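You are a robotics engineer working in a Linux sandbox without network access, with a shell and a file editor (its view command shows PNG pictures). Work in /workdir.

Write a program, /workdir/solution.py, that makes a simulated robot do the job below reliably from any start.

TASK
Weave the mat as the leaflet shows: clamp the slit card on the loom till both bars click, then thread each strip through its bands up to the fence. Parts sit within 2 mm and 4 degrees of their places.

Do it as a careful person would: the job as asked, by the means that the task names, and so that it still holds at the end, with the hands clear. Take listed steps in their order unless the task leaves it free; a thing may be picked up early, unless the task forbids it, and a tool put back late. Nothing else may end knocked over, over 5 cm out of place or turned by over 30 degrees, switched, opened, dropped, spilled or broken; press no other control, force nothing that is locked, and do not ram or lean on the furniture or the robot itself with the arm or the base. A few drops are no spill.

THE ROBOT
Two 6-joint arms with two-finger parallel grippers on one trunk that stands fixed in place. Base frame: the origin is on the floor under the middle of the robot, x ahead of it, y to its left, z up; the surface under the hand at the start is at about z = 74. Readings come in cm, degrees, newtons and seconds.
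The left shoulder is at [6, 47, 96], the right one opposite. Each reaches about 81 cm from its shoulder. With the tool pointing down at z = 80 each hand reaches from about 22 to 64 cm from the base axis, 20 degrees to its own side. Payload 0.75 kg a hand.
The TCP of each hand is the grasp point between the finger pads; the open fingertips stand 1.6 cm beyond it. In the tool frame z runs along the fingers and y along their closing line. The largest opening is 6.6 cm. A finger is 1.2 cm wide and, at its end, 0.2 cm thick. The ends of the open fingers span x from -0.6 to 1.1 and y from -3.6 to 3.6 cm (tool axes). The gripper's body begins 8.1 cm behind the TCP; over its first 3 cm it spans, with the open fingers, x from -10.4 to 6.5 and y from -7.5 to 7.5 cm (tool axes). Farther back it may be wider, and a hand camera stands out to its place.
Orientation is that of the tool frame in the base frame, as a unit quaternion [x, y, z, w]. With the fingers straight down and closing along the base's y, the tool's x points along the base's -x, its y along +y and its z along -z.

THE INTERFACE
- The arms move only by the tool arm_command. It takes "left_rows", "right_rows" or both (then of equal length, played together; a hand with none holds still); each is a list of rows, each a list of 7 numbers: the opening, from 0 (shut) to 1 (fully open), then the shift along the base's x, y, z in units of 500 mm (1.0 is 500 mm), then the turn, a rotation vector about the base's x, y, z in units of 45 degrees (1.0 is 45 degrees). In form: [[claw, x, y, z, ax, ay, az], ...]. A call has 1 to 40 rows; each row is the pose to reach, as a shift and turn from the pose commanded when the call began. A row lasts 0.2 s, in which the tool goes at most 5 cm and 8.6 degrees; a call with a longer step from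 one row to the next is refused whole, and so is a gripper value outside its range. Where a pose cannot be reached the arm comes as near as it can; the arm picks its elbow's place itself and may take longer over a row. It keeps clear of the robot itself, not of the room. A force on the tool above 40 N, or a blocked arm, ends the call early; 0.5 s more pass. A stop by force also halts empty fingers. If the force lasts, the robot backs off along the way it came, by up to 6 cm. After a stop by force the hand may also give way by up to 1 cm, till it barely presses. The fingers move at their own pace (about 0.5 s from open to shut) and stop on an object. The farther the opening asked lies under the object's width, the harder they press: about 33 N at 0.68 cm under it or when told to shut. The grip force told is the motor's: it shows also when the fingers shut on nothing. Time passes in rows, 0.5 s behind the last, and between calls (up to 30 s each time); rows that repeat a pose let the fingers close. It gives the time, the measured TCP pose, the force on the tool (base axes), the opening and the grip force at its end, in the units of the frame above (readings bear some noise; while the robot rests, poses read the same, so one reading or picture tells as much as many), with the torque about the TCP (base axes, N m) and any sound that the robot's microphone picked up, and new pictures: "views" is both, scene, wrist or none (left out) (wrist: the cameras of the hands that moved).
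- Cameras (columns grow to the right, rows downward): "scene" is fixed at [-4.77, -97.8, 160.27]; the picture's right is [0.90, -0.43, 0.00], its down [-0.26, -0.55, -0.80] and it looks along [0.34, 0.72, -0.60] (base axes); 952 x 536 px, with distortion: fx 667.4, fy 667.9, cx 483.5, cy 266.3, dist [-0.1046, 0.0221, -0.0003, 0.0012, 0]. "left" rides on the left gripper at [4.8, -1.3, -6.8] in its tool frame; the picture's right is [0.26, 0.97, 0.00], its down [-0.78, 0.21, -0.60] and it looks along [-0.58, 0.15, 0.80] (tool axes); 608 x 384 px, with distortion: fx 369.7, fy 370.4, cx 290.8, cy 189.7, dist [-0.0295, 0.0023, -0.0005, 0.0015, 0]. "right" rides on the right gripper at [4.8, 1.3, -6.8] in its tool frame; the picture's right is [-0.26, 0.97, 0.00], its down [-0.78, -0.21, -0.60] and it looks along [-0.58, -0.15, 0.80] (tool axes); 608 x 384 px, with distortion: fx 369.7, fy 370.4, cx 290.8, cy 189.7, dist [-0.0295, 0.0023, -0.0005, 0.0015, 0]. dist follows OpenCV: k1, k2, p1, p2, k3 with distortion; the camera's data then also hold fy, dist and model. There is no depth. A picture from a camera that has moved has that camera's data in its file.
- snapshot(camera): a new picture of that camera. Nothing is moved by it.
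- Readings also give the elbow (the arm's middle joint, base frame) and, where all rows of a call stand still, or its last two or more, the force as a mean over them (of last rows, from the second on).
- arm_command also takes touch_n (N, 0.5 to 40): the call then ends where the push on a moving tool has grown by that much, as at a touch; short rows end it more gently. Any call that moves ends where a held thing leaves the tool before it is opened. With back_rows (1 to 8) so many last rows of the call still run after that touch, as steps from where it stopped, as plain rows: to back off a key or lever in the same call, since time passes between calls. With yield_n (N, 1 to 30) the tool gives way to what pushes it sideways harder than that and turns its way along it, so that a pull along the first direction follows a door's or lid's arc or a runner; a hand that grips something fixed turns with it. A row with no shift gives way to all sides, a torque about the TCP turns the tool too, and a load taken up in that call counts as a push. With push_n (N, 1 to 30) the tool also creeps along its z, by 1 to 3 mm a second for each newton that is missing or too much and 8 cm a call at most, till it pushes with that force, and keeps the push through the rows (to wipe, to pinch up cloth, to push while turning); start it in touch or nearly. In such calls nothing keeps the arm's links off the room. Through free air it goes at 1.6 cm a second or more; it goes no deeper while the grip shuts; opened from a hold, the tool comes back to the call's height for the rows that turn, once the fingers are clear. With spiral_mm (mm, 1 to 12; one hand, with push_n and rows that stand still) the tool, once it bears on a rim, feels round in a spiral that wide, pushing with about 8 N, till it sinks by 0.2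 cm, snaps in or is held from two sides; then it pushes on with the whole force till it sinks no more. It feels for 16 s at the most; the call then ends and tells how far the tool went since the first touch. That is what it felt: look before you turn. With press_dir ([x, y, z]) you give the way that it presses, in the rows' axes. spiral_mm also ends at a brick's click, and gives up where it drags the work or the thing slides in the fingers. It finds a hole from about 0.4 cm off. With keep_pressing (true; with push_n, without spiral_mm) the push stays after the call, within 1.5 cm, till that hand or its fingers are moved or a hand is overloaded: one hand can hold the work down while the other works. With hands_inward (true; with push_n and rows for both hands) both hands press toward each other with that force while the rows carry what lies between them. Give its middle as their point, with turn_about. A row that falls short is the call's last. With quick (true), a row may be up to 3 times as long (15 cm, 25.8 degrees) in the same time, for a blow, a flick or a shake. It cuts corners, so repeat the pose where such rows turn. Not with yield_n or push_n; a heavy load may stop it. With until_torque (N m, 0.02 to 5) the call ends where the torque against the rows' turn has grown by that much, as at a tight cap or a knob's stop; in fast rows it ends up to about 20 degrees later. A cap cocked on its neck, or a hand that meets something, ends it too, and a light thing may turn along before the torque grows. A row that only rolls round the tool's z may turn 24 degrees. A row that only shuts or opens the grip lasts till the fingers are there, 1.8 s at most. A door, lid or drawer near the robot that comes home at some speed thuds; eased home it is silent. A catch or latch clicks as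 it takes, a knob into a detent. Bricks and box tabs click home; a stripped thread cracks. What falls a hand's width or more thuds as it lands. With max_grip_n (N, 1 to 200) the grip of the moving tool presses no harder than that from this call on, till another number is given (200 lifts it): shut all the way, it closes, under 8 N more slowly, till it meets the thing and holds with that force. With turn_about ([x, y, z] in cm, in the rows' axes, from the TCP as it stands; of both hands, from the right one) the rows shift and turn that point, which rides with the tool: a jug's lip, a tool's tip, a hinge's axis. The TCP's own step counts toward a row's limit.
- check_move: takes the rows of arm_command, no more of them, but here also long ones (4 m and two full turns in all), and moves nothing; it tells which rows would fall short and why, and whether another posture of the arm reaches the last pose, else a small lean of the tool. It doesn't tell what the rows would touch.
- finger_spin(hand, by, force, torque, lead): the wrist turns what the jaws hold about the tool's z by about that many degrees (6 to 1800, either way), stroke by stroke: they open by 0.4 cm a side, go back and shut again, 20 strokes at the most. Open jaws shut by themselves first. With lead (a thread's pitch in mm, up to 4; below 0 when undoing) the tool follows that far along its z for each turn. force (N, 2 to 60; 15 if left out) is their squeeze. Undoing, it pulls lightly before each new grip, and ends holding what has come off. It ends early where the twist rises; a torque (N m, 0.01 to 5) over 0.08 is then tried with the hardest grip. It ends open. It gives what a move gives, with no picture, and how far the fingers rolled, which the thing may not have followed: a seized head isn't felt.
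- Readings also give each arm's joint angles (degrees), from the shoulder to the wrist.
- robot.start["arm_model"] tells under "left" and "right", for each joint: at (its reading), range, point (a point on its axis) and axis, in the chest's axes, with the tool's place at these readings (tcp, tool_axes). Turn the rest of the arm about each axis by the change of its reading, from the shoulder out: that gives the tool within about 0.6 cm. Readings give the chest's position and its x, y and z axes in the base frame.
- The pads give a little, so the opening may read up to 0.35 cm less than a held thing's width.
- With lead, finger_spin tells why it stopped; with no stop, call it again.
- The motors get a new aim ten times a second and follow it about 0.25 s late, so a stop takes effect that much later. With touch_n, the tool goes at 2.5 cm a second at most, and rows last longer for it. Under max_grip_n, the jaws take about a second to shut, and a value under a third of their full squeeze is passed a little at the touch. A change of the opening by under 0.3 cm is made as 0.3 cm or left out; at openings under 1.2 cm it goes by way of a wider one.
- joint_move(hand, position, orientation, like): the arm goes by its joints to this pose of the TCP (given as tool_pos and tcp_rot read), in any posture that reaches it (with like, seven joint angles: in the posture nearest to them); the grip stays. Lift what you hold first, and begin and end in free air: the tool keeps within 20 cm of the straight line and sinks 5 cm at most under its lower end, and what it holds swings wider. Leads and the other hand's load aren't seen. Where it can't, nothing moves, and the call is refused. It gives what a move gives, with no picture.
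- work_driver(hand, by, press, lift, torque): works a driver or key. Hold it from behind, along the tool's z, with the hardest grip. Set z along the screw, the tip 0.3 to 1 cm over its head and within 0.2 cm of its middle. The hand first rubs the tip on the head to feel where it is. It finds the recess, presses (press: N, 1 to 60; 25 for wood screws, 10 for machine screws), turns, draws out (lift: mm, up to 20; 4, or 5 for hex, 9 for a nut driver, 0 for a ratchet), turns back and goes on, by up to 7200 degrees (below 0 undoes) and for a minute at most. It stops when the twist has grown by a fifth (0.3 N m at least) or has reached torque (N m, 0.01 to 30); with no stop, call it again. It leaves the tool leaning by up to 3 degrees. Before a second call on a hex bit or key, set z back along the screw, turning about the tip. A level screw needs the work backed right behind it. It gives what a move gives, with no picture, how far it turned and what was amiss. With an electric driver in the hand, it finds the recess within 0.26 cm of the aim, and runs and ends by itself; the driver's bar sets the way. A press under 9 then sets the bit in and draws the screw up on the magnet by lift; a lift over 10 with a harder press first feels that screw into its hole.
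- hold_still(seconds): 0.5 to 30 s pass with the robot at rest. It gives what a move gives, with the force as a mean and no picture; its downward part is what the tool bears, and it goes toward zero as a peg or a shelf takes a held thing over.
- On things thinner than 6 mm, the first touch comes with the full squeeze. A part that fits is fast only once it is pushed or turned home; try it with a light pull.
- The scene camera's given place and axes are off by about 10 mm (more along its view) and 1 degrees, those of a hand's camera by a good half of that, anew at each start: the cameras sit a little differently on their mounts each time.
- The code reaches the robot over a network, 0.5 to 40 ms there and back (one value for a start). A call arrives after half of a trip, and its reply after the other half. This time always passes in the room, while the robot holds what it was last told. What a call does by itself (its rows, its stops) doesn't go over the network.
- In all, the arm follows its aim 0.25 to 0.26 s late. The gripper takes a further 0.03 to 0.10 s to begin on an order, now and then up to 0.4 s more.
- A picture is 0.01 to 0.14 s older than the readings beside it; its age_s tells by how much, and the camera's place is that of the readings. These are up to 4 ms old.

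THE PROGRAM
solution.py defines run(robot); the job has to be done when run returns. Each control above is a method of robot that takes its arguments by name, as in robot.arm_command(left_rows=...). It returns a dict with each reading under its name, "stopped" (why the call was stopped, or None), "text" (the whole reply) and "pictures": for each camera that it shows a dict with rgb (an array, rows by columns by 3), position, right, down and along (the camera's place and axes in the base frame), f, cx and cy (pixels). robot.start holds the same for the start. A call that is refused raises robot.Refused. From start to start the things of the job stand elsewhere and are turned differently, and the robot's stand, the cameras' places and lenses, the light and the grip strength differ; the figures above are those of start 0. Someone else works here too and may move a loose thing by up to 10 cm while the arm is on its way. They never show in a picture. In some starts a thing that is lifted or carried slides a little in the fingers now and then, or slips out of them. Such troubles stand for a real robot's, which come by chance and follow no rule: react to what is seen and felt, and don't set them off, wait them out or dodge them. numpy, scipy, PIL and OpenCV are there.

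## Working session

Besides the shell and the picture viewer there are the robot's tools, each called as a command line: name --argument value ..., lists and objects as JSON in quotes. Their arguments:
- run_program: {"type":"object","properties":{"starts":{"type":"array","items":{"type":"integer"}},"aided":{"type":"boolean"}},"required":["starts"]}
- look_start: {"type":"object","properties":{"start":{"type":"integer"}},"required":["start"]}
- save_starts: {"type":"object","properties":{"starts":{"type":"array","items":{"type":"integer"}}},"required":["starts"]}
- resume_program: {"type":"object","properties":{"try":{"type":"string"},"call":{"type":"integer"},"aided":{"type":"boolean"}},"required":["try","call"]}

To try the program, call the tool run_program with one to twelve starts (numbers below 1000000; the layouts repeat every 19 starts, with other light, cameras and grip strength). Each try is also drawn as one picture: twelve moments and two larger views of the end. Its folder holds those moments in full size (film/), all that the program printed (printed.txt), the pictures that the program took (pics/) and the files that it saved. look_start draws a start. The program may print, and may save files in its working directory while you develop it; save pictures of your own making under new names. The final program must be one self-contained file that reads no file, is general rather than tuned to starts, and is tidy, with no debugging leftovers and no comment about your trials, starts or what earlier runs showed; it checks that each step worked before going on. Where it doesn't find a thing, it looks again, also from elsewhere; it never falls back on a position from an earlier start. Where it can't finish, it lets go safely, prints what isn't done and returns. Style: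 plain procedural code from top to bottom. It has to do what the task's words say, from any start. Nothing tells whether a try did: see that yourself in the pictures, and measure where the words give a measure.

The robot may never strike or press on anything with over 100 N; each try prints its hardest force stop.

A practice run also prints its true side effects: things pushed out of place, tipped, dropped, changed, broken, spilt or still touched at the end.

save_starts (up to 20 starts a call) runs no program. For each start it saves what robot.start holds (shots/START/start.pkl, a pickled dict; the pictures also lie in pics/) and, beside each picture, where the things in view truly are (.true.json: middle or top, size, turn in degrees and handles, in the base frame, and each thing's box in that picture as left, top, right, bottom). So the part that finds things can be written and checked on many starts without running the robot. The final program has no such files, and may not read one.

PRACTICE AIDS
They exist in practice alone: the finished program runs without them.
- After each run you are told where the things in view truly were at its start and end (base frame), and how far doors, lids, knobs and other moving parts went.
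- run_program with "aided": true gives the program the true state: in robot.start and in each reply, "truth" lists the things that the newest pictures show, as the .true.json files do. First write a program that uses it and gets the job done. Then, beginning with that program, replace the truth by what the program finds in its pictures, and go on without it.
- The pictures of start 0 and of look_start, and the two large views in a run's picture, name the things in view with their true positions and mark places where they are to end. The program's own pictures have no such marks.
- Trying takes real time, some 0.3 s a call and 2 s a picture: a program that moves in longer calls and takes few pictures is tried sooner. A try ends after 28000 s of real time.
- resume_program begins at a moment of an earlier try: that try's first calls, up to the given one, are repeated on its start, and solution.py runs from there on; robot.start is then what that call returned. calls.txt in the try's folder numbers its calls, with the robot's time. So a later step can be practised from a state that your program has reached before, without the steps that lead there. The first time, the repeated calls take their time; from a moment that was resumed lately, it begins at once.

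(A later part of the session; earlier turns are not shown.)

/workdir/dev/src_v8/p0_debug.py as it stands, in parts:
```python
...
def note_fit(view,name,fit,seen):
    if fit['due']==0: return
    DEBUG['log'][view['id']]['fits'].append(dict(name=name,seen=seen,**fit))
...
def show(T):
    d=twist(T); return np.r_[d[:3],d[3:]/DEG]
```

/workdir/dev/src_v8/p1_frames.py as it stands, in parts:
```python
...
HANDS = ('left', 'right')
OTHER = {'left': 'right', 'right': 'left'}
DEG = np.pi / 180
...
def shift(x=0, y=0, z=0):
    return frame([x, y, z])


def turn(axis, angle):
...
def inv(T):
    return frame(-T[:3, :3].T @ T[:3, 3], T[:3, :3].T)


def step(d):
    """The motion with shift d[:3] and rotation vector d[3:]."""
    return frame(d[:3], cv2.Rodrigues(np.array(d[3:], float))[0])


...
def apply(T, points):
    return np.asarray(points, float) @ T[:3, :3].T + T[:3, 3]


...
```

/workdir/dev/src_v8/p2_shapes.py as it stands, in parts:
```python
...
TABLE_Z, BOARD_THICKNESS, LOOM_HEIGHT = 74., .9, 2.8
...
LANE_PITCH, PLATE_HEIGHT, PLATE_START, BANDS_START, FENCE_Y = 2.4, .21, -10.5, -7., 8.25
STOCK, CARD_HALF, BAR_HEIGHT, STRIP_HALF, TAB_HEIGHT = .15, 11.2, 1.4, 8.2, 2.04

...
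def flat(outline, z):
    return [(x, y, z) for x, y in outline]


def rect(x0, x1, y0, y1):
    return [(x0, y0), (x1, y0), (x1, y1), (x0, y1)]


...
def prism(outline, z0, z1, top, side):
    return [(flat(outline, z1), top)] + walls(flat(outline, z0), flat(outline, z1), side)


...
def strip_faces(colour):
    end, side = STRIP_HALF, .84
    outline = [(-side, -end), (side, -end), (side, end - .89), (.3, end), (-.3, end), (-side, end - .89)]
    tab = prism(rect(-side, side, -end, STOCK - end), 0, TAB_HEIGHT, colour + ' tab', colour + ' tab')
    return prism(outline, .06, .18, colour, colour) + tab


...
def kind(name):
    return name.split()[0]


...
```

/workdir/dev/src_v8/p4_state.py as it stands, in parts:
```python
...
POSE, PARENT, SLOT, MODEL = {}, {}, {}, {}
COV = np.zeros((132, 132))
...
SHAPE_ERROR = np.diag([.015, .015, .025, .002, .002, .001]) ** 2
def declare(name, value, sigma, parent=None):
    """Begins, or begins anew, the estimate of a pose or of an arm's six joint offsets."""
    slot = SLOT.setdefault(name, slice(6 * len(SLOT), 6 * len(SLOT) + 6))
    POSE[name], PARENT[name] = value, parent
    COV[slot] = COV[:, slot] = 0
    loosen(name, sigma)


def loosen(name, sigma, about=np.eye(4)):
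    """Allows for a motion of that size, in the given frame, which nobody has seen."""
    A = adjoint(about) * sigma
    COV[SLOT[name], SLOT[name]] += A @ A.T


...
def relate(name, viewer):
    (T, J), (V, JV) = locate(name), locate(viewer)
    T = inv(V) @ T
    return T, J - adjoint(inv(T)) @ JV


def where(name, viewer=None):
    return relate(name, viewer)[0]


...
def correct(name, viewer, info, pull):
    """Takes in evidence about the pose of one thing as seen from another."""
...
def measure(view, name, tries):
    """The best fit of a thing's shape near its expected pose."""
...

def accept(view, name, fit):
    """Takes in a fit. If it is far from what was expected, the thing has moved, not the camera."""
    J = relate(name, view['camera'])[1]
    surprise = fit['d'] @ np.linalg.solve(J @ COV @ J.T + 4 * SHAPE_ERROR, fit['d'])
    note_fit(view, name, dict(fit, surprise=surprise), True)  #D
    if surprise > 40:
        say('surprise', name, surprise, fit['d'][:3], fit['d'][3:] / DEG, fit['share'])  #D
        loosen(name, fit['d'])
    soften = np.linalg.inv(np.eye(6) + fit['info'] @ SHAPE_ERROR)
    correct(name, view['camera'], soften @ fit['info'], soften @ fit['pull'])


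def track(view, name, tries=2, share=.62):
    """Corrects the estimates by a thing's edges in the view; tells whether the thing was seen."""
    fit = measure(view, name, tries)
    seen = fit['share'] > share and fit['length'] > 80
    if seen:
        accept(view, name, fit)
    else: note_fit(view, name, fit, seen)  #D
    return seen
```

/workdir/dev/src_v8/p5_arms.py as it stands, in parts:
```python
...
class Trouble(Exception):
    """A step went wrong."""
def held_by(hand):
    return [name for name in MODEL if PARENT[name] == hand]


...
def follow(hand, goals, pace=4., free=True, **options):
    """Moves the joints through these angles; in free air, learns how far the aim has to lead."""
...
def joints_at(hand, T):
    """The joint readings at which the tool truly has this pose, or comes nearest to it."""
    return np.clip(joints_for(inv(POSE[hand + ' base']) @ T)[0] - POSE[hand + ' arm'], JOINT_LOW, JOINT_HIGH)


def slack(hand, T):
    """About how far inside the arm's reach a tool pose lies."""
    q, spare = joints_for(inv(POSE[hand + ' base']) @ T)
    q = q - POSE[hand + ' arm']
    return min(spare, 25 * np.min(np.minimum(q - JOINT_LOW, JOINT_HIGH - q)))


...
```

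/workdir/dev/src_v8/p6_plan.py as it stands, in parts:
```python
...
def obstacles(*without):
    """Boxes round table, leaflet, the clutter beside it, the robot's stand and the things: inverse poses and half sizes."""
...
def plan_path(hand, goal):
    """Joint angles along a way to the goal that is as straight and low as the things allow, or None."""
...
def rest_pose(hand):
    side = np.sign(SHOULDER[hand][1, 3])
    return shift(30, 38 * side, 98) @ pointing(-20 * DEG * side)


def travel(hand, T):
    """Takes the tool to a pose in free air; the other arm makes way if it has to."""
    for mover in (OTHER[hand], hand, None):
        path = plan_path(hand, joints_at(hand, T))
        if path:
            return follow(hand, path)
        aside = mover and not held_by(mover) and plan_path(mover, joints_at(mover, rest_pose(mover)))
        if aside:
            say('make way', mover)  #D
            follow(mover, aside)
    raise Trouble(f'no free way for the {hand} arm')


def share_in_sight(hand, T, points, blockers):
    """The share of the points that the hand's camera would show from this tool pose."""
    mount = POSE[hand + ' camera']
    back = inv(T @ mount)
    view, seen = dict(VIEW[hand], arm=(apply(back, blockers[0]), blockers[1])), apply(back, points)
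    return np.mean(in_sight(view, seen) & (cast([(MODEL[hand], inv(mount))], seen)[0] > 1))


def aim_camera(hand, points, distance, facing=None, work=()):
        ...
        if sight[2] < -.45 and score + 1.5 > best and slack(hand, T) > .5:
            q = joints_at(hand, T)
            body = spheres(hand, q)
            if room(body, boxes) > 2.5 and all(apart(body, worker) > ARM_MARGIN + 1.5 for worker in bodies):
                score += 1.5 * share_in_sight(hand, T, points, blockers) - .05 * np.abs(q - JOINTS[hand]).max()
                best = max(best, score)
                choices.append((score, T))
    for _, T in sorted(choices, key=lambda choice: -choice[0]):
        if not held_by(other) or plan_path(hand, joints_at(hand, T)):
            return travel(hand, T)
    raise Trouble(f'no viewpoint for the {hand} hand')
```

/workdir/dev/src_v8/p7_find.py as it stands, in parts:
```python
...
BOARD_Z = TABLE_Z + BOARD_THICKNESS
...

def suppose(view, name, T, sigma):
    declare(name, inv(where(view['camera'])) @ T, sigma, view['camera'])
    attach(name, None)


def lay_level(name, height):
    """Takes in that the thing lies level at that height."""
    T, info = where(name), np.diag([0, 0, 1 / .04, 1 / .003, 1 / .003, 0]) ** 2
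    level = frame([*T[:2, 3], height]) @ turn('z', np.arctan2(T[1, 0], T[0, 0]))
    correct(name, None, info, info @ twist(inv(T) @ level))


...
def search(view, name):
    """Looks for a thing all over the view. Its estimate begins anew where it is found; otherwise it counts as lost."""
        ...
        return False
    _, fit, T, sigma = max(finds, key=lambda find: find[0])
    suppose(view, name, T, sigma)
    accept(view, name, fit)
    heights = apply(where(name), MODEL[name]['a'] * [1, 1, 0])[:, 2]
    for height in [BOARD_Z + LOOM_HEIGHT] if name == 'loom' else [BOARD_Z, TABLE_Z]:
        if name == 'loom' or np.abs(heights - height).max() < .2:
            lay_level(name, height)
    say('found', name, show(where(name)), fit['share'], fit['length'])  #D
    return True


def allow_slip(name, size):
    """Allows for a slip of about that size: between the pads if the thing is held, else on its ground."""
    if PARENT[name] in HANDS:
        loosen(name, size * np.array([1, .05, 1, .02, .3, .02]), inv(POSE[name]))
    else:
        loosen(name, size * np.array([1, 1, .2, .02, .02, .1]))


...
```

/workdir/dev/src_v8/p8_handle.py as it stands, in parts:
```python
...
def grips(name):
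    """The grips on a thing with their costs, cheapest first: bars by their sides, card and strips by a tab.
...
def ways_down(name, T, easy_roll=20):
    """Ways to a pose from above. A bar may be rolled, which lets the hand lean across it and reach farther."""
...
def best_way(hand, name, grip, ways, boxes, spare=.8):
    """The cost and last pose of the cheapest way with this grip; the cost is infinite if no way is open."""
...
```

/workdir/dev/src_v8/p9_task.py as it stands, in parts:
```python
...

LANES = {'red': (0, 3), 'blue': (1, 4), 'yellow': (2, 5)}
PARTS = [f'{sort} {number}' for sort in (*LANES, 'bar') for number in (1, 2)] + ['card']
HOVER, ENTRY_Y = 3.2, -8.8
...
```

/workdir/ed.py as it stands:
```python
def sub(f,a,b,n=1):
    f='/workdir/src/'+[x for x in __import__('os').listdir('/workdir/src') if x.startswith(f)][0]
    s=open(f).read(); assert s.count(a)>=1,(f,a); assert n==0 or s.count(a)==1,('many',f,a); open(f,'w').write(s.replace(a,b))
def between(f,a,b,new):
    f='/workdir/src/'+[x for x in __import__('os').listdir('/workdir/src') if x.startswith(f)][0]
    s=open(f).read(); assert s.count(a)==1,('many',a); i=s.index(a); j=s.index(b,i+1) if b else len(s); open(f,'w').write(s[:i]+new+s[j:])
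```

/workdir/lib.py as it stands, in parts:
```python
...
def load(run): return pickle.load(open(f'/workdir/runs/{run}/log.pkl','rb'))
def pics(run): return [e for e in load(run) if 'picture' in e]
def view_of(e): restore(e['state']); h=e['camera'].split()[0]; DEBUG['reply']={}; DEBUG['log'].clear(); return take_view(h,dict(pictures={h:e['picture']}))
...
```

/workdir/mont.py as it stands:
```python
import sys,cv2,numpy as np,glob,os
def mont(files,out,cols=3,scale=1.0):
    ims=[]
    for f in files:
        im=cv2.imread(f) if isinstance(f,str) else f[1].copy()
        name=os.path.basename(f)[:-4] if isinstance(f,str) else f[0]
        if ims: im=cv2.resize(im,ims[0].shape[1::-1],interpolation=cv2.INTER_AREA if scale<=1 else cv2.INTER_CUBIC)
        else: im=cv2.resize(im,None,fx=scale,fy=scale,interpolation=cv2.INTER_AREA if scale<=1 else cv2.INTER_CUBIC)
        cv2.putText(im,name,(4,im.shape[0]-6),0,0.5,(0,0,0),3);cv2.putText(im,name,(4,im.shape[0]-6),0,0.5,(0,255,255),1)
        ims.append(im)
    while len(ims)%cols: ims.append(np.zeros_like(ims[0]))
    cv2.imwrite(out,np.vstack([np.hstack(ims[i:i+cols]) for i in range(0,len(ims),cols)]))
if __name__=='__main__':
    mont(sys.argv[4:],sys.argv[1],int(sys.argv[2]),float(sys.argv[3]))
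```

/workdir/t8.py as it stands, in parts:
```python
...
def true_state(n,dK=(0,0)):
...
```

View /workdir/my/a.png

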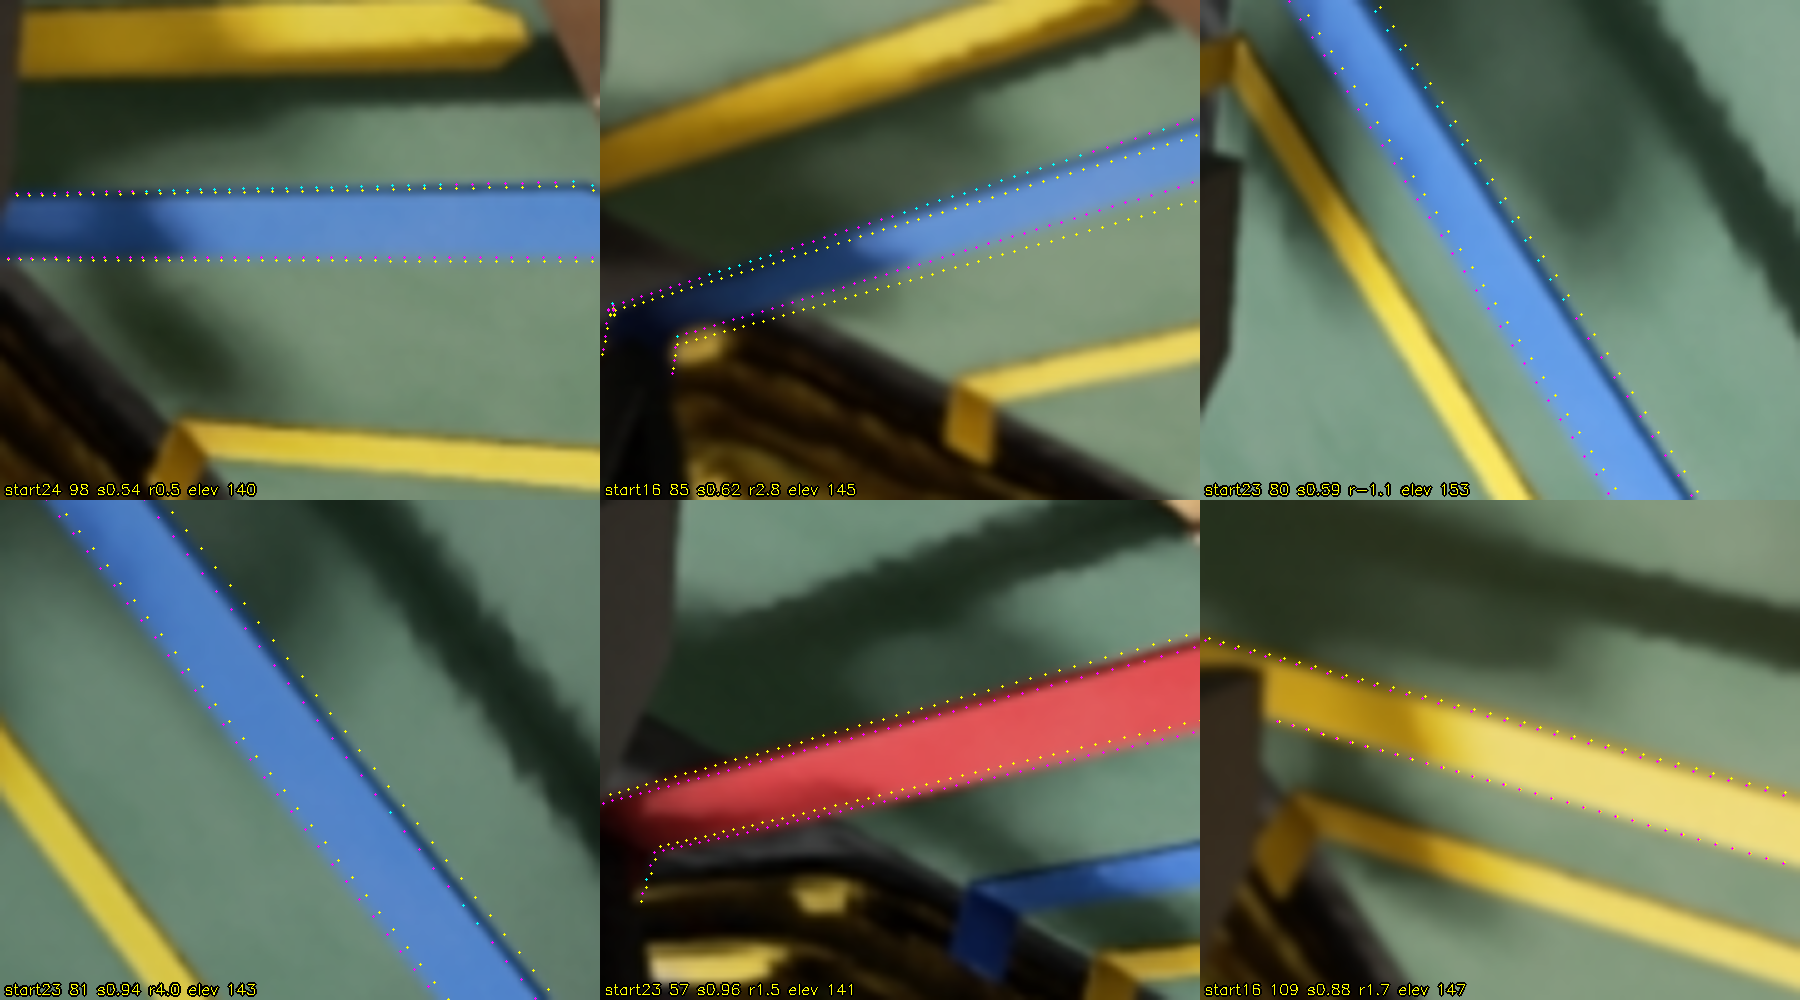

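```bash
cd /workdir && export OPENBLAS_NUM_THREADS=1 && cat > t27.py <<'E'
import lib,sys,pickle,os
from lib import *
lib.say=lambda *a:0
if not os.path.exists('my/xviews.pkl'):
    out=[]
    for run in sorted(r for r in os.listdir('runs') if r[:3] in('015','016')):
        done=set()
        for i,e in enumerate(pics(run)):
            for n in {f['name'] for f in e['fits']}:
                p=e['state']['PARENT'].get(n)
                if kind(n) in LANES and p in HANDS:
                    own=e['camera'].split()[0]==p
                    if (n,own) not in done: done.add((n,own)); out.append((run,i,n,own,dict(e,fits=[])))
    pickle.dump(out,open('my/xviews.pkl','wb'))
V=pickle.load(open('my/xviews.pkl','rb'))
def variant(z0,wall):
    def f(colour):
        end,side=STRIP_HALF,.84
        outline=[(-side,-end),(side,-end),(side,end-.89),(.3,end),(-.3,end),(-side,end-.89)]
        tab=prism(rect(-side,side,-end,STOCK-end),0,TAB_HEIGHT,colour+' tab',colour+' tab')
        body=prism(outline,z0,.18,colour,colour+wall) if z0 is not None else [(flat(outline,.18),colour)]
        return body+tab
    return f
for label,z0,wall in eval(sys.argv[1]):
    lib.strip_faces=variant(z0,wall); R={}
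    for run,i,n,own,e in V:
        v=view_of(e)
        if not own:
            for m in ['loom','card']: track(v,m)
        s=measure(v,n,2)['share']
        allow_slip(n,.5); f=measure(v,n,2)
        if 'd' in f: R.setdefault((own,kind(n)),[]).append((s,f['d'][4]/DEG))
    for k in sorted(R):
        a=np.array(R[k]); print(label,'own' if k[0] else 'X  ','%-6s'%k[1],len(a),'share',np.percentile(a[:,0],[0,10,50]),'roll',np.percentile(a[:,1],[0,10,50,90,100]).round(1))
E
python3 t27.py "[('now',.06,'')]"; (python3 t27.py "[('top',None,''),('dark',.06,' tab')]" > my/t27b.txt 2>&1 &); python3 t27.py "[('half',.12,''),('dark0',.03,' tab')]"; sleep 5; cat my/t27b.txt
```

```text
now X   blue   38 share [0.51 0.63 0.85] roll [-6.7 -1.7  3.7  5.7  9.3]
now X   red    38 share [0.72 0.8  0.91] roll [-4.4 -2.   0.7  3.1  5.3]
now X   yellow 38 share [0.76 0.85 0.95] roll [-0.1  1.7  2.7  3.9  4.8]
now own blue   38 share [0.61 0.88 1.  ] roll [-5.6 -2.1 -0.2  0.6  1.6]
now own red    38 share [0.72 0.86 1.  ] roll [-1.2 -0.4  0.4  4.5  6.2]
now own yellow 38 share [0.92 0.94 1.  ] roll [-3.5 -0.6 -0.   0.8  4.9]
half X   blue   38 share [0.44 0.72 0.9 ] roll [-9.  -3.7  1.6  3.5  7.3]
half X   red    38 share [0.66 0.82 0.94] roll [-6.  -3.9 -1.3  1.4  3.5]
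half X   yellow 38 share [0.78 0.85 0.96] roll [-0.9 -0.4  0.6  1.8  2.5]
half own blue   38 share [0.68 0.91 1.  ] roll [-6.7 -2.7 -0.4  0.5  3.6]
half own red    38 share [0.67 0.89 1.  ] roll [-22.1  -0.8   0.2   4.2   6. ]
half own yellow 38 share [0.9  0.94 1.  ] roll [-8.3 -1.2 -0.4  0.8  5.3]
dark0 X   blue   38 share [0.29 0.41 0.69] roll [-10.7  -2.    0.1   1.7   5.6]
dark0 X   red    38 share [0.43 0.56 0.8 ] roll [-6.9 -4.1 -1.1  0.9  1.7]
dark0 X   yellow 38 share [0.12 0.19 0.53] roll [-22.   -2.5  -1.5  -0.1   0.3]
dark0 own blue   38 share [0.31 0.46 0.97] roll [-25.9 -20.9  -0.7   7.4  13.2]
dark0 own red    38 share [0.19 0.43 0.94] roll [-26.4 -15.5  -0.4   7.5  21. ]
dark0 own yellow 38 share [0.22 0.9  0.99] roll [-22.7 -20.2   0.2   9.9  16.6]
top X   blue   38 share [0.66 0.78 0.93] roll [-11.   -5.9  -0.6   1.4   5.3]
top X   red    38 share [0.61 0.74 0.93] roll [-7.8 -5.5 -3.2 -0.7  1.4]
top X   yellow 38 share [0.75 0.87 0.96] roll [-3.  -2.5 -1.5 -0.4  0.4]
top own blue   38 share [0.68 0.92 0.98] roll [-8.9 -3.2 -0.3  0.7  7.7]
top own red    38 share [0.76 0.92 0.98] roll [-22.1  -1.2  -0.1   1.5   5.2]
top own yellow 38 share [0.9  0.94 0.98] roll [-3.7 -1.5 -0.5  1.   5.6]
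dark X   blue   38 share [0.48 0.71 0.85] roll [-10.8  -1.9   0.1   1.9   5.4]
dark X   red    38 share [0.47 0.64 0.88] roll [-6.8 -4.5 -1.4  0.7  1.7]
dark X   yellow 38 share [0.19 0.55 0.8 ] roll [-23.8  -2.2  -1.3  -0.    0.4]
dark own blue   38 share [0.78 0.89 1.  ] roll [-36.4 -19.8  -0.3   6.6  13. ]
dark own red    38 share [0.8  0.9  0.99] roll [-26.5 -12.9   0.    7.4  14.8]
dark own yellow 38 share [0.21 0.93 1.  ] roll [-32.3 -18.9   0.3  11.2  19.5]
```

```bash
cd /workdir && export OPENBLAS_NUM_THREADS=1 && python3 - <<'E'
from ed import *
sub('p2',"prism(outline, .06, .18, colour, colour)","prism(outline, .11, .18, colour, colour)")
between('p4',"def accept(view, name, fit):","def track(",'''def accept(view, name, fit):
    """Takes in a fit. If it is far from what was expected, the thing has moved, not the camera.

    The roll of a strip in the other hand is left alone: with its tab hidden, only its blurred width would tell.
    """
    J, error = relate(name, view['camera'])[1], SHAPE_ERROR.copy()
    error[4, 4] += kind(name) in LANES and PARENT[name] == OTHER[PARENT[view['camera']]]
    surprise = fit['d'] @ np.linalg.solve(J @ COV @ J.T + 4 * error, fit['d'])
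    note_fit(view, name, dict(fit, surprise=surprise), True)  #D
    if surprise > 40:
        say('surprise', name, surprise, fit['d'][:3], fit['d'][3:] / DEG, fit['share'])  #D
        loosen(name, fit['d'])
    soften = np.linalg.inv(np.eye(6) + fit['info'] @ error)
    correct(name, view['camera'], soften @ fit['info'], soften @ fit['pull'])


''')
sub('p9',"""LANES = {'red': (0, 3), 'blue': (1, 4), 'yellow': (2, 5)}
""","")
sub('p2',"""STOCK, CARD_HALF,""","""LANES = {'red': (0, 3), 'blue': (1, 4), 'yellow': (2, 5)}
STOCK, CARD_HALF,""")
E
grep -n -B12 -A6 TROUBLE runs/016_start36/said.txt | cut -c1-160
cat > t28.py <<'E'
import sys,re
from lib import *
# found pose of strips against the true tilt
for run in sys.argv[1:]:
    L={e['n']:e['r']['truth'] for e in load(run) if 'r' in e and e['r'].get('truth')}
    lines=open(f'runs/{run}/said.txt').read().split('\n')
    for a,b in zip(lines,lines[1:]):
        m=re.search(r'#(\d+) found ((red|blue|yellow) \d) (\[.*\]) (\S+)',a)
        if m and (' pick ' in b or 'stopover' in b):
            p=np.array(eval(m.group(4))); T=step(np.r_[p[:3],p[3:]*DEG]); n=int(m.group(1)); c=[]
            for k in range(n-2,n+3):
                t=L.get(k,[]); t=t['things'] if isinstance(t,dict) else t
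                c+=[x for x in t if m.group(3)+' card' in x['name'] and np.linalg.norm(np.array(x['centre'][:2])-p[:2])<1.5]
            tl=np.arccos(T[2,2])/DEG
            if c and (c[0]['tilt']>1 or tl>1): print(run,n,m.group(2),p[:3],'pitch %.1f roll %.1f'%(np.arcsin(T[2,1])/DEG,np.arcsin(T[2,0])/DEG),m.group(5),'true',c[0]['tilt'],c[0]['foot_top_z'])
E
python3 t28.py $(cd runs; ls -d 016_* 015_* 012_*)
```

```text
78- 357.9 #119 look left ('bar 1',) 
79- 361.8 #123 settle right 4 [0.06, -0.05, 0.06, 0.07, -0.05, 0.06]
80- 361.8 #124 look left ('bar 1',) 
81- 362.9 #125 down [0.09, -0.04, 1.17, 0.0, -0.18, -0.19] [1.3, -0.3, 2.0]
82- 363.8 #126 down [-0.02, -0.09, 0.79, -0.24, 0.17, -0.1] [-5.2, -4.1, 1.5]
83- 364.8 #127 down [0.05, -0.04, 0.57, 0.01, -0.16, 0.08] [0.6, 0.4, 1.1]
84- 365.7 #128 down [-0.03, -0.05, 0.41, 0.05, 0.21, -0.11] [-5.4, -6.0, 1.9]
85- 366.6 #129 down [0.08, 0.02, 0.33, 0.12, -0.24, 0.03] [0.2, -0.1, 1.8]
86- 367.6 #130 down [0.0, -0.0, 0.03, 0.07, -0.54, 0.6] [8.4, 5.5, -3.0]
87- 367.6 #131 look left ('bar 1',) 
88- 367.6 #131 on pegs? bar 1 [0.01, -0.01, 0.23, 0.05, -0.49, 0.59]
89- 372.2 #134 make way left
90: 376.8 #135 TROUBLE no free way for the left arm
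91- 388.9 #141 look right ('loom',) 
92- 394.6 #143 surprise bar 1 103.0 [2.19, 0.41, -0.2] [-0.62, 0.01, 20.45] 0.97
93- 394.6 #143 found bar 1 [49.32, -6.26, 78.02, -0.17, 0.01, 0.67] 0.97 382.19
94- 394.6 #143 on pegs? bar 1 [-0.01, -0.01, 0.19, -0.14, -0.02, 0.49]
95- 394.6 #143 on pegs? bar 1 [-0.01, -0.01, 0.19, -0.14, -0.02, 0.49]
96- 400.9 #146 look right ('card',) 
012_start0 281 red 2 [ 31.25 -28.42  74.7 ] pitch -4.8 roll -2.5 0.97 true 5 [73.9, 77.5]
012_start0 528 yellow 2 [ 57.11 -17.74  75.02] pitch -2.9 roll -6.1 0.92 true 0 [74.9, 76.9]
012_start10 528 yellow 1 [ 41.67 -27.66  74.6 ] pitch -2.1 roll 1.7 1.0 true 0 [74.9, 76.9]
012_start3 441 blue 2 [ 27.6  -21.45  75.14] pitch -3.8 roll -1.2 0.93 true 0 [74.9, 76.9]
012_start4 291 red 2 [ 33.94 -35.92  75.1 ] pitch 5.0 roll 2.7 0.92 true 7 [74.0, 77.9]
012_start5 285 red 2 [31.81  2.8  74.57] pitch 4.7 roll 12.4 0.99 true 14 [74.0, 77.3]
012_start5 295 red 2 [31.78  2.8  74.59] pitch 4.3 roll 12.5 0.99 true 14 [74.0, 77.3]
012_start5 315 red 2 [31.78  2.82 74.6 ] pitch 4.0 roll 12.5 0.98 true 14 [74.0, 77.3]
012_start5 326 red 2 [31.83  2.87 74.57] pitch 4.0 roll 12.5 0.88 true 14 [74.0, 77.3]
012_start5 337 red 2 [31.76  2.82 74.61] pitch 3.9 roll 12.6 0.97 true 14 [74.0, 77.3]
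012_start5 347 red 2 [31.74  2.79 74.65] pitch 3.6 roll 12.7 0.98 true 14 [74.0, 77.3]
012_start8 399 blue 2 [ 34.35 -25.72  74.55] pitch 3.5 roll -1.1 0.96 true 7 [74.0, 77.9]
012_start8 424 blue 2 [ 34.52 -25.66  74.85] pitch 5.5 roll -0.9 0.93 true 7 [74.0, 77.9]
012_start8 441 blue 2 [ 34.56 -25.41  74.89] pitch 0.0 roll 0.0 0.92 true 7 [74.0, 77.9]
015_start1 427 blue 2 [ 29.88 -10.99  74.85] pitch -4.7 roll -1.2 0.91 true 0 [74.9, 76.9]
015_start1 449 blue 2 [ 32.8  -19.59  74.84] pitch 0.8 roll 4.1 0.82 true 0 [74.9, 76.9]
015_start11 346 red 2 [ 41.67 -17.66  74.91] pitch 3.8 roll 0.0 0.95 true 0 [74.9, 76.9]
015_start11 485 blue 2 [ 31.4  -25.    74.57] pitch -2.9 roll -19.2 0.97 true 17 [73.9, 77.3]
015_start13 221 red 1 [ 51.04 -17.7   75.18] pitch -1.3 roll 6.2 0.97 true 0 [74.9, 76.9]
015_start13 425 blue 2 [ 38.02 -17.54  75.04] pitch -0.1 roll -6.0 0.99 true 0 [74.9, 76.9]
015_start13 557 yellow 2 [ 60.54 -17.77  74.92] pitch 1.3 roll 3.8 0.96 true 0 [74.9, 76.9]
015_start14 214 red 1 [ 35.88 -34.3   74.51] pitch -1.4 roll -0.4 0.94 true 5 [73.9, 77.3]
015_start2 326 red 2 [ 57.26 -21.48  74.97] pitch -1.1 roll 6.4 0.93 true 0 [74.9, 76.9]
015_start5 222 red 1 [ 51.26 -12.06  75.09] pitch -1.0 roll 5.7 0.96 true 0 [74.9, 76.9]
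015_start5 290 red 2 [31.34  2.68 74.67] pitch 1.7 roll 16.1 0.98 true 14 [74.0, 77.3]
015_start6 288 red 2 [ 32.75 -36.97  74.89] pitch 5.2 roll 3.6 0.96 true 6 [74.0, 77.6]
015_start6 353 blue 1 [ 51.17 -27.73  74.97] pitch 3.1 roll -0.6 0.92 true 0 [74.9, 76.9]
015_start6 503 yellow 1 [ 41.8  -27.16  75.03] pitch -0.2 roll -4.9 0.87 true 0 [74.9, 76.9]
015_start9 353 red 1 [ 39.03 -24.62  74.54] pitch 2.2 roll -3.6 0.92 true 0 [74.9, 76.9]
016_start12 411 blue 2 [ 28.97 -28.16  74.53] pitch 2.4 roll -3.2 0.84 true 0 [74.9, 76.9]
016_start16 362 blue 1 [ 56.52 -17.12  74.82] pitch 0.9 roll 5.2 0.92 true 0 [74.9, 76.9]
016_start16 457 blue 2 [ 30.85 -24.22  74.16] pitch -0.2 roll -3.9 0.96 true 0 [74.0, 76.0]
016_start19 213 red 1 [ 47.25 -17.76  75.01] pitch 0.6 roll 5.3 0.94 true 0 [74.9, 76.9]
016_start19 276 red 2 [ 31.23 -28.2   74.59] pitch -4.3 roll -1.3 0.98 true 5 [73.9, 77.5]
016_start19 576 yellow 2 [ 56.26 -17.74  74.57] pitch 1.6 roll 0.5 0.89 true 0 [74.9, 76.9]
016_start22 451 yellow 1 [ 32.34 -11.19  75.1 ] pitch -0.6 roll -5.7 0.98 true 0 [74.9, 76.9]
016_start23 291 red 2 [ 33.51 -35.89  75.08] pitch 4.5 roll 3.3 0.91 true 7 [74.0, 77.9]
016_start23 597 yellow 1 [ 29.26 -34.79  74.32] pitch -1.6 roll -4.5 0.97 true 0 [74.0, 76.0]
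016_start24 211 red 1 [ 51.32 -12.33  74.97] pitch 1.2 roll -0.0 0.95 true 0 [74.9, 76.9]
016_start24 289 red 2 [31.38  2.55 75.04] pitch 1.0 roll 0.1 0.92 true 14 [74.0, 77.4]
016_start24 382 red 2 [31.64  2.4  74.78] pitch 3.3 roll 12.2 1.0 true 14 [74.0, 77.5]
016_start29 282 red 2 [ 46.27 -28.17  75.03] pitch 3.9 roll 1.3 0.96 true 0 [74.9, 76.9]
016_start29 431 blue 2 [ 51.19 -28.02  74.7 ] pitch 3.3 roll 1.2 0.93 true 0 [74.9, 76.9]
016_start34 429 blue 2 [ 29.49 -26.4   74.13] pitch 0.0 roll -4.8 0.91 true 0 [74.0, 76.0]
016_start36 455 yellow 1 [ 36.92 -27.57  74.83] pitch 1.3 roll -0.3 0.94 true 0 [74.9, 76.9]
016_start9 263 red 2 [ 30.77 -13.73  74.53] pitch 2.2 roll -18.1 0.83 true 17 [74.0, 77.0]
016_start9 335 blue 1 [ 55.58 -17.83  74.67] pitch 3.5 roll -0.3 0.97 true 0 [74.9, 76.9]
016_start9 478 yellow 1 [ 45.97 -17.87  74.72] pitch 1.9 roll 1.3 1.0 true 0 [74.9, 76.9]
016_start9 505 yellow 1 [ 46.04 -18.19  74.82] pitch 4.1 roll -1.8 0.94 true 0 [74.9, 76.9]
016_start9 561 yellow 1 [ 46.2  -18.06  74.95] pitch 2.9 roll -0.9 0.92 true 0 [74.9, 76.9]
```

```bash
cd /workdir && export OPENBLAS_NUM_THREADS=1 && python3 - <<'E'
from ed import *
between('p7',"    suppose(view, name, T, sigma)\n    accept(view, name, fit)\n","    say('found'",'''    x, y, _ = apply(inv(where('board')) @ T, fit['d'][:3])
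    may_hang_over = name != 'loom' and (x < -16 or abs(y) > 28)
    suppose(view, name, T, leaning if may_hang_over else sigma)
    accept(view, name, fit)
    heights = apply(where(name), MODEL[name]['a'] * [1, 1, 0])[:, 2]
    if name == 'loom':
        lay_level(name, BOARD_Z + LOOM_HEIGHT)
    elif not may_hang_over and np.abs(heights - BOARD_Z).max() < .2:
        lay_level(name, BOARD_Z)
''')
between('p6',"def travel(hand, T):","def share_in_sight",'''def open_path(hand, T):
    """A path to the pose, or None; if need be the other arm makes way, and this one goes by its rest."""
    for mover in (OTHER[hand], hand, None):
        path = plan_path(hand, joints_at(hand, T))
        if path:
            return path
        aside = mover and not held_by(mover) and plan_path(mover, joints_at(mover, rest_pose(mover)))
        if aside:
            say('make way', mover)  #D
            follow(mover, aside)
    return None


def travel(hand, T):
    """Takes the tool to a pose in free air."""
    path = open_path(hand, T)
    if not path:
        raise Trouble(f'no free way for the {hand} arm')
    follow(hand, path)


''')
sub('p6',"""        if not held_by(other) or plan_path(hand, joints_at(hand, T)):
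            return travel(hand, T)
""","""        path = plan_path(hand, joints_at(hand, T)) if held_by(other) else open_path(hand, T)
        if path:
            return follow(hand, path)
""")
E
cat t8.py; grep -h -B3 -A3 "no grip" runs/015_start2/said.txt | cut -c1-170; grep -h "^ *[0-9.]* #[0-9]* \(left\|right\) \[" runs/015_start2/said.txt runs/016_start21/said.txt
```

```text
# offline planning check on true layouts
import lib
from lib import *
lib.say=lambda *a:0
def true_state(n,dK=(0,0)):
    r=fresh(n); cnt={}
    for t in r.truth:
        m=t['name']
        if 'yaw' not in t: continue
        T=shift(*dK)@frame(t['centre'][:2]+[max(t['foot_top_z'][0],74.5)])@turn('z',(t['yaw']+90)*DEG)
        k={'slit card':'card','clamp bar':'bar','weaving loom':'loom'}.get(m,m.split()[0] if m.endswith('strip') else None)
        if not k: continue
        if k=='loom': T=T@shift(0,.5,2.8)
        cnt[k]=cnt.get(k,0)+1; name=k if k in('loom','card') else f'{k} {cnt[k]}'
        declare(name,T,np.zeros(6)); MODEL[name]=shape_of(name)
    attach('board',None)
if __name__=='__main__':
  for n in eval(sys.argv[1]):
    true_state(n,eval(sys.argv[2]) if len(sys.argv)>2 else (0,0)); out=[]; t0=time.time()
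    jobs=[('card',np.eye(4),ways_onto_pegs)]+[('bar',shift(x,0,STOCK),ways_onto_pegs) for x in(PEG_X,-PEG_X)]+[(c,shift(lane_x(l),.05,.21),ways_along_lane) for c in LANES for l in LANES[c]]
    for sort,goal,ways in jobs:
        name=easiest(sort,ways,goal)
        if name not in MODEL: out.append(name+' ?'); MODEL[name]=shape_of(name)
        else:
            W=ways(name,goal); p=plan_grip(name,W); s=''
            if p["cost"]>8:
                try: T=stopover(name,W,p["cost"]); T=where(name) if T is None else T; declare(name,T,np.zeros(6)); p=plan_grip(name,W); s='VIA '
                except Trouble: out.append('FAIL '+name)
            if p['cost']<np.inf:
                c,last=best_way(p['hand'],name,p['grip'],W,obstacles(name)); L=inv(where('loom')@goal)@last
                s+='%s%d'%(p['hand'][0].upper(),round(np.arccos(-p['grip'][2,2])/DEG))
                if sort=='bar': s+='/y%.0f/r%d/p%d'%(abs(apply(p['grip'],[.35,0,1.6])[1]),abs(round(show(p['roll'])[4])),round(np.arccos(min(1,L[2,2]))/DEG))
                elif sort!='card': s+='/%.1f'%-L[1,3]
                out.append(s+'(%.1f)'%p['cost'])
        declare(name,goal,np.zeros(6),'loom'); PLACED[name]=goal
    print(n,where('loom')[:2,3],' '.join(out),'%.0fs'%(time.time()-t0),flush=True)
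 394.0 #149 JOB bar 1 on the near pegs
 402.4 #152 found bar 1 [71.93, -21.4, 74.91, -0.05, -0.02, 3.8] 1.0 401.48
 402.4 #152 on pegs? bar 1 [24.19, -21.21, -2.93, -0.02, 0.12, 2.91]
 402.4 #152 TROUBLE no grip takes the bar 1 to its place
 429.6 #160 look right ('loom',) 
 433.5 #162 found bar 1 [71.86, -21.42, 74.9, -0.02, -0.01, 3.78] 1.0 319.15
 433.5 #162 on pegs? bar 1 [24.05, -21.2, -2.97, 0.06, 0.14, 2.98]
 433.5 #162 TROUBLE no grip takes the bar 1 to its place
 455.0 #169 surprise loom 110.72 [-0.86, -0.46, -1.15] [-0.95, 1.41, -0.01] 0.8
 455.0 #169 look right ('loom',) 
 459.2 #171 surprise bar 1 120.73 [1.07, -2.11, -1.12] [1.27, -0.83, -0.74] 1.0
  59.2 #20 left [0.48, -0.0, -0.14, 1.25, 1.86, -1.93] [0.33, -0.16, 0.02, 0.02, 0.2, -0.0] [55.94, -0.8, 77.71, -0.16, -0.06, 0.64]
  85.7 #29 right [0.61, -0.2, -0.61, 0.75, -3.57, -3.62] [-0.8, -0.11, 0.12, -0.15, 0.52, 0.0] [55.6, -0.61, 77.68, -0.1, -0.04, 0.62]
  52.8 #20 left [0.43, -0.05, -0.14, 1.26, 1.99, -1.84] [0.39, 0.26, 0.02, 0.01, 0.25, -0.0] [55.89, -0.38, 77.7, -0.08, 0.02, 0.54]
  91.2 #31 right [0.62, -0.05, -0.68, 0.81, -3.47, -3.87] [-0.38, 0.11, -0.04, 0.02, 0.39, 0.0] [56.07, -0.25, 77.69, -0.03, -0.04, 0.81]
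```

```bash
cd /workdir && export OPENBLAS_NUM_THREADS=1 && cat > t29.py <<'E'
from t8 import *
true_state(2)
declare('card',np.eye(4),np.zeros(6),'loom')
name=min(('bar 1','bar 2'),key=lambda n:where(n)[1,3])
for y in (-28,-22.4,-17):
  for x in (70,71,72,73,74):
    declare(name,shift(x,y,74.9)@turn('z',3*DEG),np.zeros(6)); boxes=obstacles(name); out=[]
    for spare in (.8,.1):
        b=(np.inf,)
        for cost,grip in grips(name):
            c,low=best_way('right',name,grip,ways_down(name,where(name)),boxes,spare)
            if c+cost<b[0]: b=(round(c+cost,1),round(np.arccos(-grip[2,2])/DEG),round(apply(grip,[.35,0,1.6])[1]),round(show(inv(where(name))@low)[4]),round(slack('right',low@grip),1))
        out.append(tuple(map(float,b)))
    print(x,y,out,flush=True)
E
python3 t29.py; sed -n '/#171/,/#215/p' runs/015_start2/said.txt | cut -c1-150 | head -20; grep "pick bar\|stopover" runs/016_start21/said.txt
```

```text
70 -28 [(1.5, 5.0, 0.0, -24.0, 2.5), (1.5, 5.0, 0.0, -24.0, 2.5)]
71 -28 [(1.9, 15.0, 0.0, -24.0, 2.0), (1.9, 15.0, 0.0, -24.0, 2.0)]
72 -28 [(2.2, 5.0, -2.0, -28.0, 2.3), (2.2, 5.0, -2.0, -28.0, 2.3)]
73 -28 [(3.6, 5.0, -2.0, -28.0, 1.1), (3.6, 5.0, -2.0, -28.0, 1.1)]
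74 -28 [(inf,), (inf,)]
70 -22.4 [(2.1, 15.0, -2.0, -24.0, 1.9), (2.1, 15.0, -2.0, -24.0, 1.9)]
71 -22.4 [(2.4, 10.0, -2.0, -28.0, 2.0), (2.4, 10.0, -2.0, -28.0, 2.0)]
72 -22.4 [(3.6, 10.0, -6.0, -28.0, 1.8), (3.6, 10.0, -6.0, -28.0, 1.8)]
73 -22.4 [(inf,), (6.9, 15.0, -6.0, -28.0, 0.3)]
74 -22.4 [(inf,), (inf,)]
70 -17 [(3.1, 15.0, -4.0, -28.0, 1.8), (3.1, 15.0, -4.0, -28.0, 1.8)]
71 -17 [(4.7, 20.0, -6.0, -28.0, 1.3), (4.7, 20.0, -6.0, -28.0, 1.3)]
72 -17 [(inf,), (inf,)]
73 -17 [(inf,), (inf,)]
74 -17 [(inf,), (inf,)]
 459.2 #171 surprise bar 1 120.73 [1.07, -2.11, -1.12] [1.27, -0.83, -0.74] 1.0
 459.2 #171 found bar 1 [71.79, -21.35, 74.9, -0.02, -0.06, 3.74] 1.0 398.54
 459.2 #171 on pegs? bar 1 [24.92, -20.69, -1.66, 0.82, -1.45, 2.94]
 459.2 #171 pick bar 1 right 6.61 lean 15.0 [-0.0, -5.5] roll -28.0
 478.4 #174 look right ('bar 1',) 
 482.3 #177 settle right 2 [-0.04, 0.04, 0.08]
 482.3 #178 look right ('bar 1',) 
 483.4 #179 settle right 1 [-0.1, 0.07, -0.07]
 484.5 #180 settle right 1 [-0.08, -0.04, -0.06]
 488.5 #182 TEXT stopped in row 9 (right hand): the held thing left the tool; the commanded pose is now the measured one
 488.5 #182 TROUBLE the right arm was stopped: stopped in row 9 (right hand): the held thing left the tool; the commanded pose is now the measured one
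 506.3 #191 surprise card 46.86 [0.81, 0.43, 1.23] [1.04, -1.38, -0.03] 0.92
 506.3 #191 look right ('loom',) 
 512.1 #193 look right () 
 512.1 #193 found bar 1 [73.68, -23.37, 74.89, -0.01, -0.02, 168.88] 1.0 257.15
 519.1 #195 found bar 1 [73.71, -23.36, 74.89, -0.06, 0.14, 168.85] 0.99 315.85
 519.1 #195 on pegs? bar 1 [26.22, -23.08, -2.62, -0.93, -2.26, 168.32]
 519.1 #195 pick bar 1 right 4.75 lean 10.0 [-0.0, 5.5] roll 28.0
 525.5 #197 look right ('bar 1',) 
 529.6 #200 settle right 2 [0.02, 0.12, 0.09]
 297.3 #90 stopover 85.7 [41.41, 16.71, 74.86, 0.02, -0.08, -47.17]
 297.3 #90 pick bar 2 left 2.58 lean 15.0 [-0.0, -2.0] roll 28.0
 347.0 #112 pick bar 2 right 34.46 lean 35.0 [0.0, 5.5] roll 0.0
 462.2 #182 pick bar 1 right 5.3 lean 15.0 [-0.0, -5.5] roll -28.0
1208.5 #587 stopover 77.36 [50.72, -21.63, 74.86, 0.11, -0.03, -80.08]
```

```bash
cd /workdir && export OPENBLAS_NUM_THREADS=1 && grep "surprise \(loom\|card\|left\|right\)" runs/01[256]_*/said.txt | cut -c6-140; python3 fits.py 015_start2 | grep "#1[69][019] \|#193\|#20[0-9]\|#21[0-9]" | cut -c1-200
```

```text
012_start0/said.txt:   1.7 #4 surprise loom 92.75 [1.31, 1.05, -0.66] [0.42, 4.21, 3.21] 0.7
012_start10/said.txt:  20.0 #9 surprise loom 98.64 [0.16, -0.24, -0.74] [2.92, 3.41, -2.66] 0.9
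012_start15/said.txt: 426.8 #70 surprise card 122.26 [1.37, 0.26, -1.19] [-0.25, 0.32, -2.46] 0.95
012_start2/said.txt:  10.4 #7 surprise loom 93.91 [1.75, 1.69, 0.27] [-0.58, 4.94, 5.21] 0.83
012_start3/said.txt: 163.1 #30 surprise card 42.46 [3.13, 0.13, 0.16] [0.34, 0.1, 2.3] 0.9
012_start3/said.txt: 202.2 #34 surprise card 148.97 [-2.26, 0.25, -1.26] [0.09, -0.01, 2.36] 0.96
012_start4/said.txt:   9.7 #6 surprise loom 67.41 [-1.99, -1.12, 0.73] [1.22, 1.04, -0.42] 0.87
012_start4/said.txt:  20.4 #9 surprise loom 51.02 [3.36, 0.22, 0.04] [-1.11, 0.96, 0.56] 0.92
012_start8/said.txt: 151.8 #32 surprise card 49.09 [3.3, -0.02, 0.17] [0.9, 0.18, 2.48] 0.82
012_start8/said.txt: 188.9 #36 surprise card 129.27 [0.2, -0.3, -1.26] [0.71, -0.34, -2.36] 0.87
015_start1/said.txt: 324.1 #109 surprise loom 51.14 [0.21, 0.01, 0.15] [-1.26, -0.53, 0.1] 0.71
015_start11/said.txt:   1.7 #4 surprise loom 49.88 [0.78, 1.13, -0.58] [-0.39, 2.52, 2.63] 0.95
015_start13/said.txt:   1.8 #4 surprise loom 176.8 [4.0, 2.74, 0.79] [0.46, -4.23, -1.32] 0.91
015_start14/said.txt:   8.2 #6 surprise loom 165.96 [0.87, 2.35, -0.74] [-0.99, 6.31, -1.9] 0.89
015_start2/said.txt:  11.6 #7 surprise loom 86.81 [-0.01, 0.5, 0.51] [0.09, 4.98, 0.6] 0.85
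015_start2/said.txt:  19.5 #9 surprise loom 59.47 [3.34, 0.24, -0.42] [-0.66, -0.11, 0.4] 0.95
015_start2/said.txt: 189.1 #37 surprise card 48.72 [3.33, 0.01, 0.1] [-1.04, 0.2, -2.08] 0.88
015_start2/said.txt: 254.0 #57 surprise card 90.2 [-0.71, 0.1, -1.01] [4.15, 1.98, 0.03] 0.96
015_start2/said.txt: 257.6 #59 surprise card 109.21 [0.78, 0.41, 1.11] [0.6, -1.81, 0.09] 0.93
015_start2/said.txt: 455.0 #169 surprise loom 110.72 [-0.86, -0.46, -1.15] [-0.95, 1.41, -0.01] 0.8
015_start2/said.txt: 506.3 #191 surprise card 46.86 [0.81, 0.43, 1.23] [1.04, -1.38, -0.03] 0.92
015_start5/said.txt: 209.0 #35 surprise card 172.9 [-0.69, 3.57, -1.34] [0.14, 0.14, 1.5] 0.94
015_start6/said.txt:   1.8 #4 surprise loom 43.26 [0.88, 0.1, -0.61] [0.33, 1.96, -0.54] 0.88
015_start6/said.txt:  19.9 #9 surprise loom 68.0 [1.46, -0.17, 0.15] [-0.47, -4.65, 0.71] 0.91
015_start9/said.txt:  13.7 #7 surprise loom 64.7 [0.03, 1.06, 0.73] [-1.16, 2.35, -3.28] 0.88
015_start9/said.txt: 238.4 #51 surprise card 40.93 [0.02, -0.04, -0.51] [-0.95, -0.16, 0.21] 0.76
016_start12/said.txt: 208.4 #40 surprise card 159.05 [-1.81, 0.04, -1.35] [0.03, -0.2, 2.38] 0.98
016_start16/said.txt:   1.6 #4 surprise loom 46.43 [2.39, 3.4, -0.02] [-0.15, 0.08, 0.12] 0.91
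016_start16/said.txt: 194.5 #34 surprise card 151.65 [-0.92, -1.06, -1.34] [0.0, -0.1, -2.55] 0.95
016_start18/said.txt:  22.5 #9 surprise loom 49.36 [-0.1, 0.26, 0.4] [-1.6, -3.31, 2.18] 0.9
016_start18/said.txt: 195.8 #37 surprise card 49.02 [3.39, -0.01, 0.11] [0.73, -0.04, 2.09] 0.79
016_start18/said.txt: 232.6 #41 surprise card 53.81 [-3.62, 0.27, 0.03] [-0.14, -0.3, 2.23] 0.99
016_start19/said.txt:  22.1 #9 surprise loom 106.97 [-1.04, 1.17, 0.75] [-0.17, 4.59, 0.2] 0.96
016_start19/said.txt: 790.3 #342 surprise loom 80.7 [-1.15, 0.52, -1.32] [1.2, 2.5, 0.04] 0.92
016_start19/said.txt: 799.6 #345 surprise card 134.86 [1.07, -0.44, 1.4] [-1.01, -2.59, -0.28] 0.93
016_start19/said.txt: 811.8 #349 surprise loom 56.54 [0.16, -0.2, 1.13] [-0.68, -3.32, 0.23] 0.81
016_start19/said.txt: 836.3 #362 surprise card 90.03 [-0.17, 0.09, -0.99] [0.23, 3.2, 0.03] 0.98
016_start19/said.txt:1354.5 #632 surprise loom 107.25 [0.34, -0.19, 0.51] [-0.44, -0.7, 0.09] 0.7
016_start21/said.txt:  12.5 #7 surprise loom 87.97 [0.06, 1.13, -0.67] [-2.03, 3.76, 2.14] 0.92
016_start21/said.txt: 237.7 #60 surprise card 55.03 [-0.04, 0.03, -0.51] [5.22, -0.09, -0.16] 0.95
016_start22/said.txt: 160.6 #30 surprise card 51.56 [3.41, 0.07, 0.11] [-1.09, -0.04, 2.34] 0.82
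016_start23/said.txt:   1.7 #4 surprise loom 54.93 [3.06, -0.17, 0.3] [0.34, -1.98, -0.43] 0.99
016_start24/said.txt:  12.8 #6 surprise loom 96.01 [3.95, 0.7, 0.6] [-1.01, 0.73, 1.52] 0.84
016_start24/said.txt: 161.6 #31 surprise card 139.62 [-1.42, 0.18, -1.26] [0.44, -0.52, -3.59] 0.91
016_start24/said.txt: 207.6 #43 surprise card 45.33 [3.35, -0.09, -0.01] [0.27, -0.02, 1.41] 0.96
016_start29/said.txt:  23.2 #10 surprise loom 144.52 [0.61, -0.82, -1.05] [2.6, 3.53, -3.47] 0.97
016_start34/said.txt:  10.9 #6 surprise loom 111.23 [-2.2, -1.31, 0.96] [0.84, 2.04, -3.03] 0.85
016_start36/said.txt:   1.7 #4 surprise loom 67.69 [-2.86, -0.14, -0.42] [-0.94, 2.63, 1.52] 0.99
016_start36/said.txt:  11.1 #6 surprise loom 96.45 [1.68, 0.33, 0.96] [1.55, 1.31, -1.36] 0.91
016_start36/said.txt: 211.1 #41 surprise card 149.08 [0.77, -0.6, -1.35] [0.03, -0.08, 2.12] 0.96
016_start9/said.txt:  13.2 #7 surprise loom 67.91 [0.33, 1.23, 0.75] [-1.17, 2.3, -3.37] 0.88
44 #160 right camera loom:0.79/1625 card:0.95/2197 bar2:0.86/373
46 #169 right camera loom:0.80/1336 card:0.95/1966 bar2:0.94/333
50 #191 right camera loom:0.58/1353! loom:0.72/1683! card:0.92/2209 bar2:0.69/327
51 #193 right camera loom:0.77/628 card:0.91/280 bar2:1.00/5! bar1:1.00/257
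54 #201 right camera bar1:1.00/250
55 #209 right camera bar1:0.87/210
56 #211 right camera loom:0.91/527 card:1.00/510 bar1:0.94/210
57 #213 left camera loom:0.88/1087 card:0.96/1977 bar1:0.87/273
58 #216 left camera loom:0.92/1278 card:0.96/1848 bar2:1.00/87 bar1:0.82/302
```

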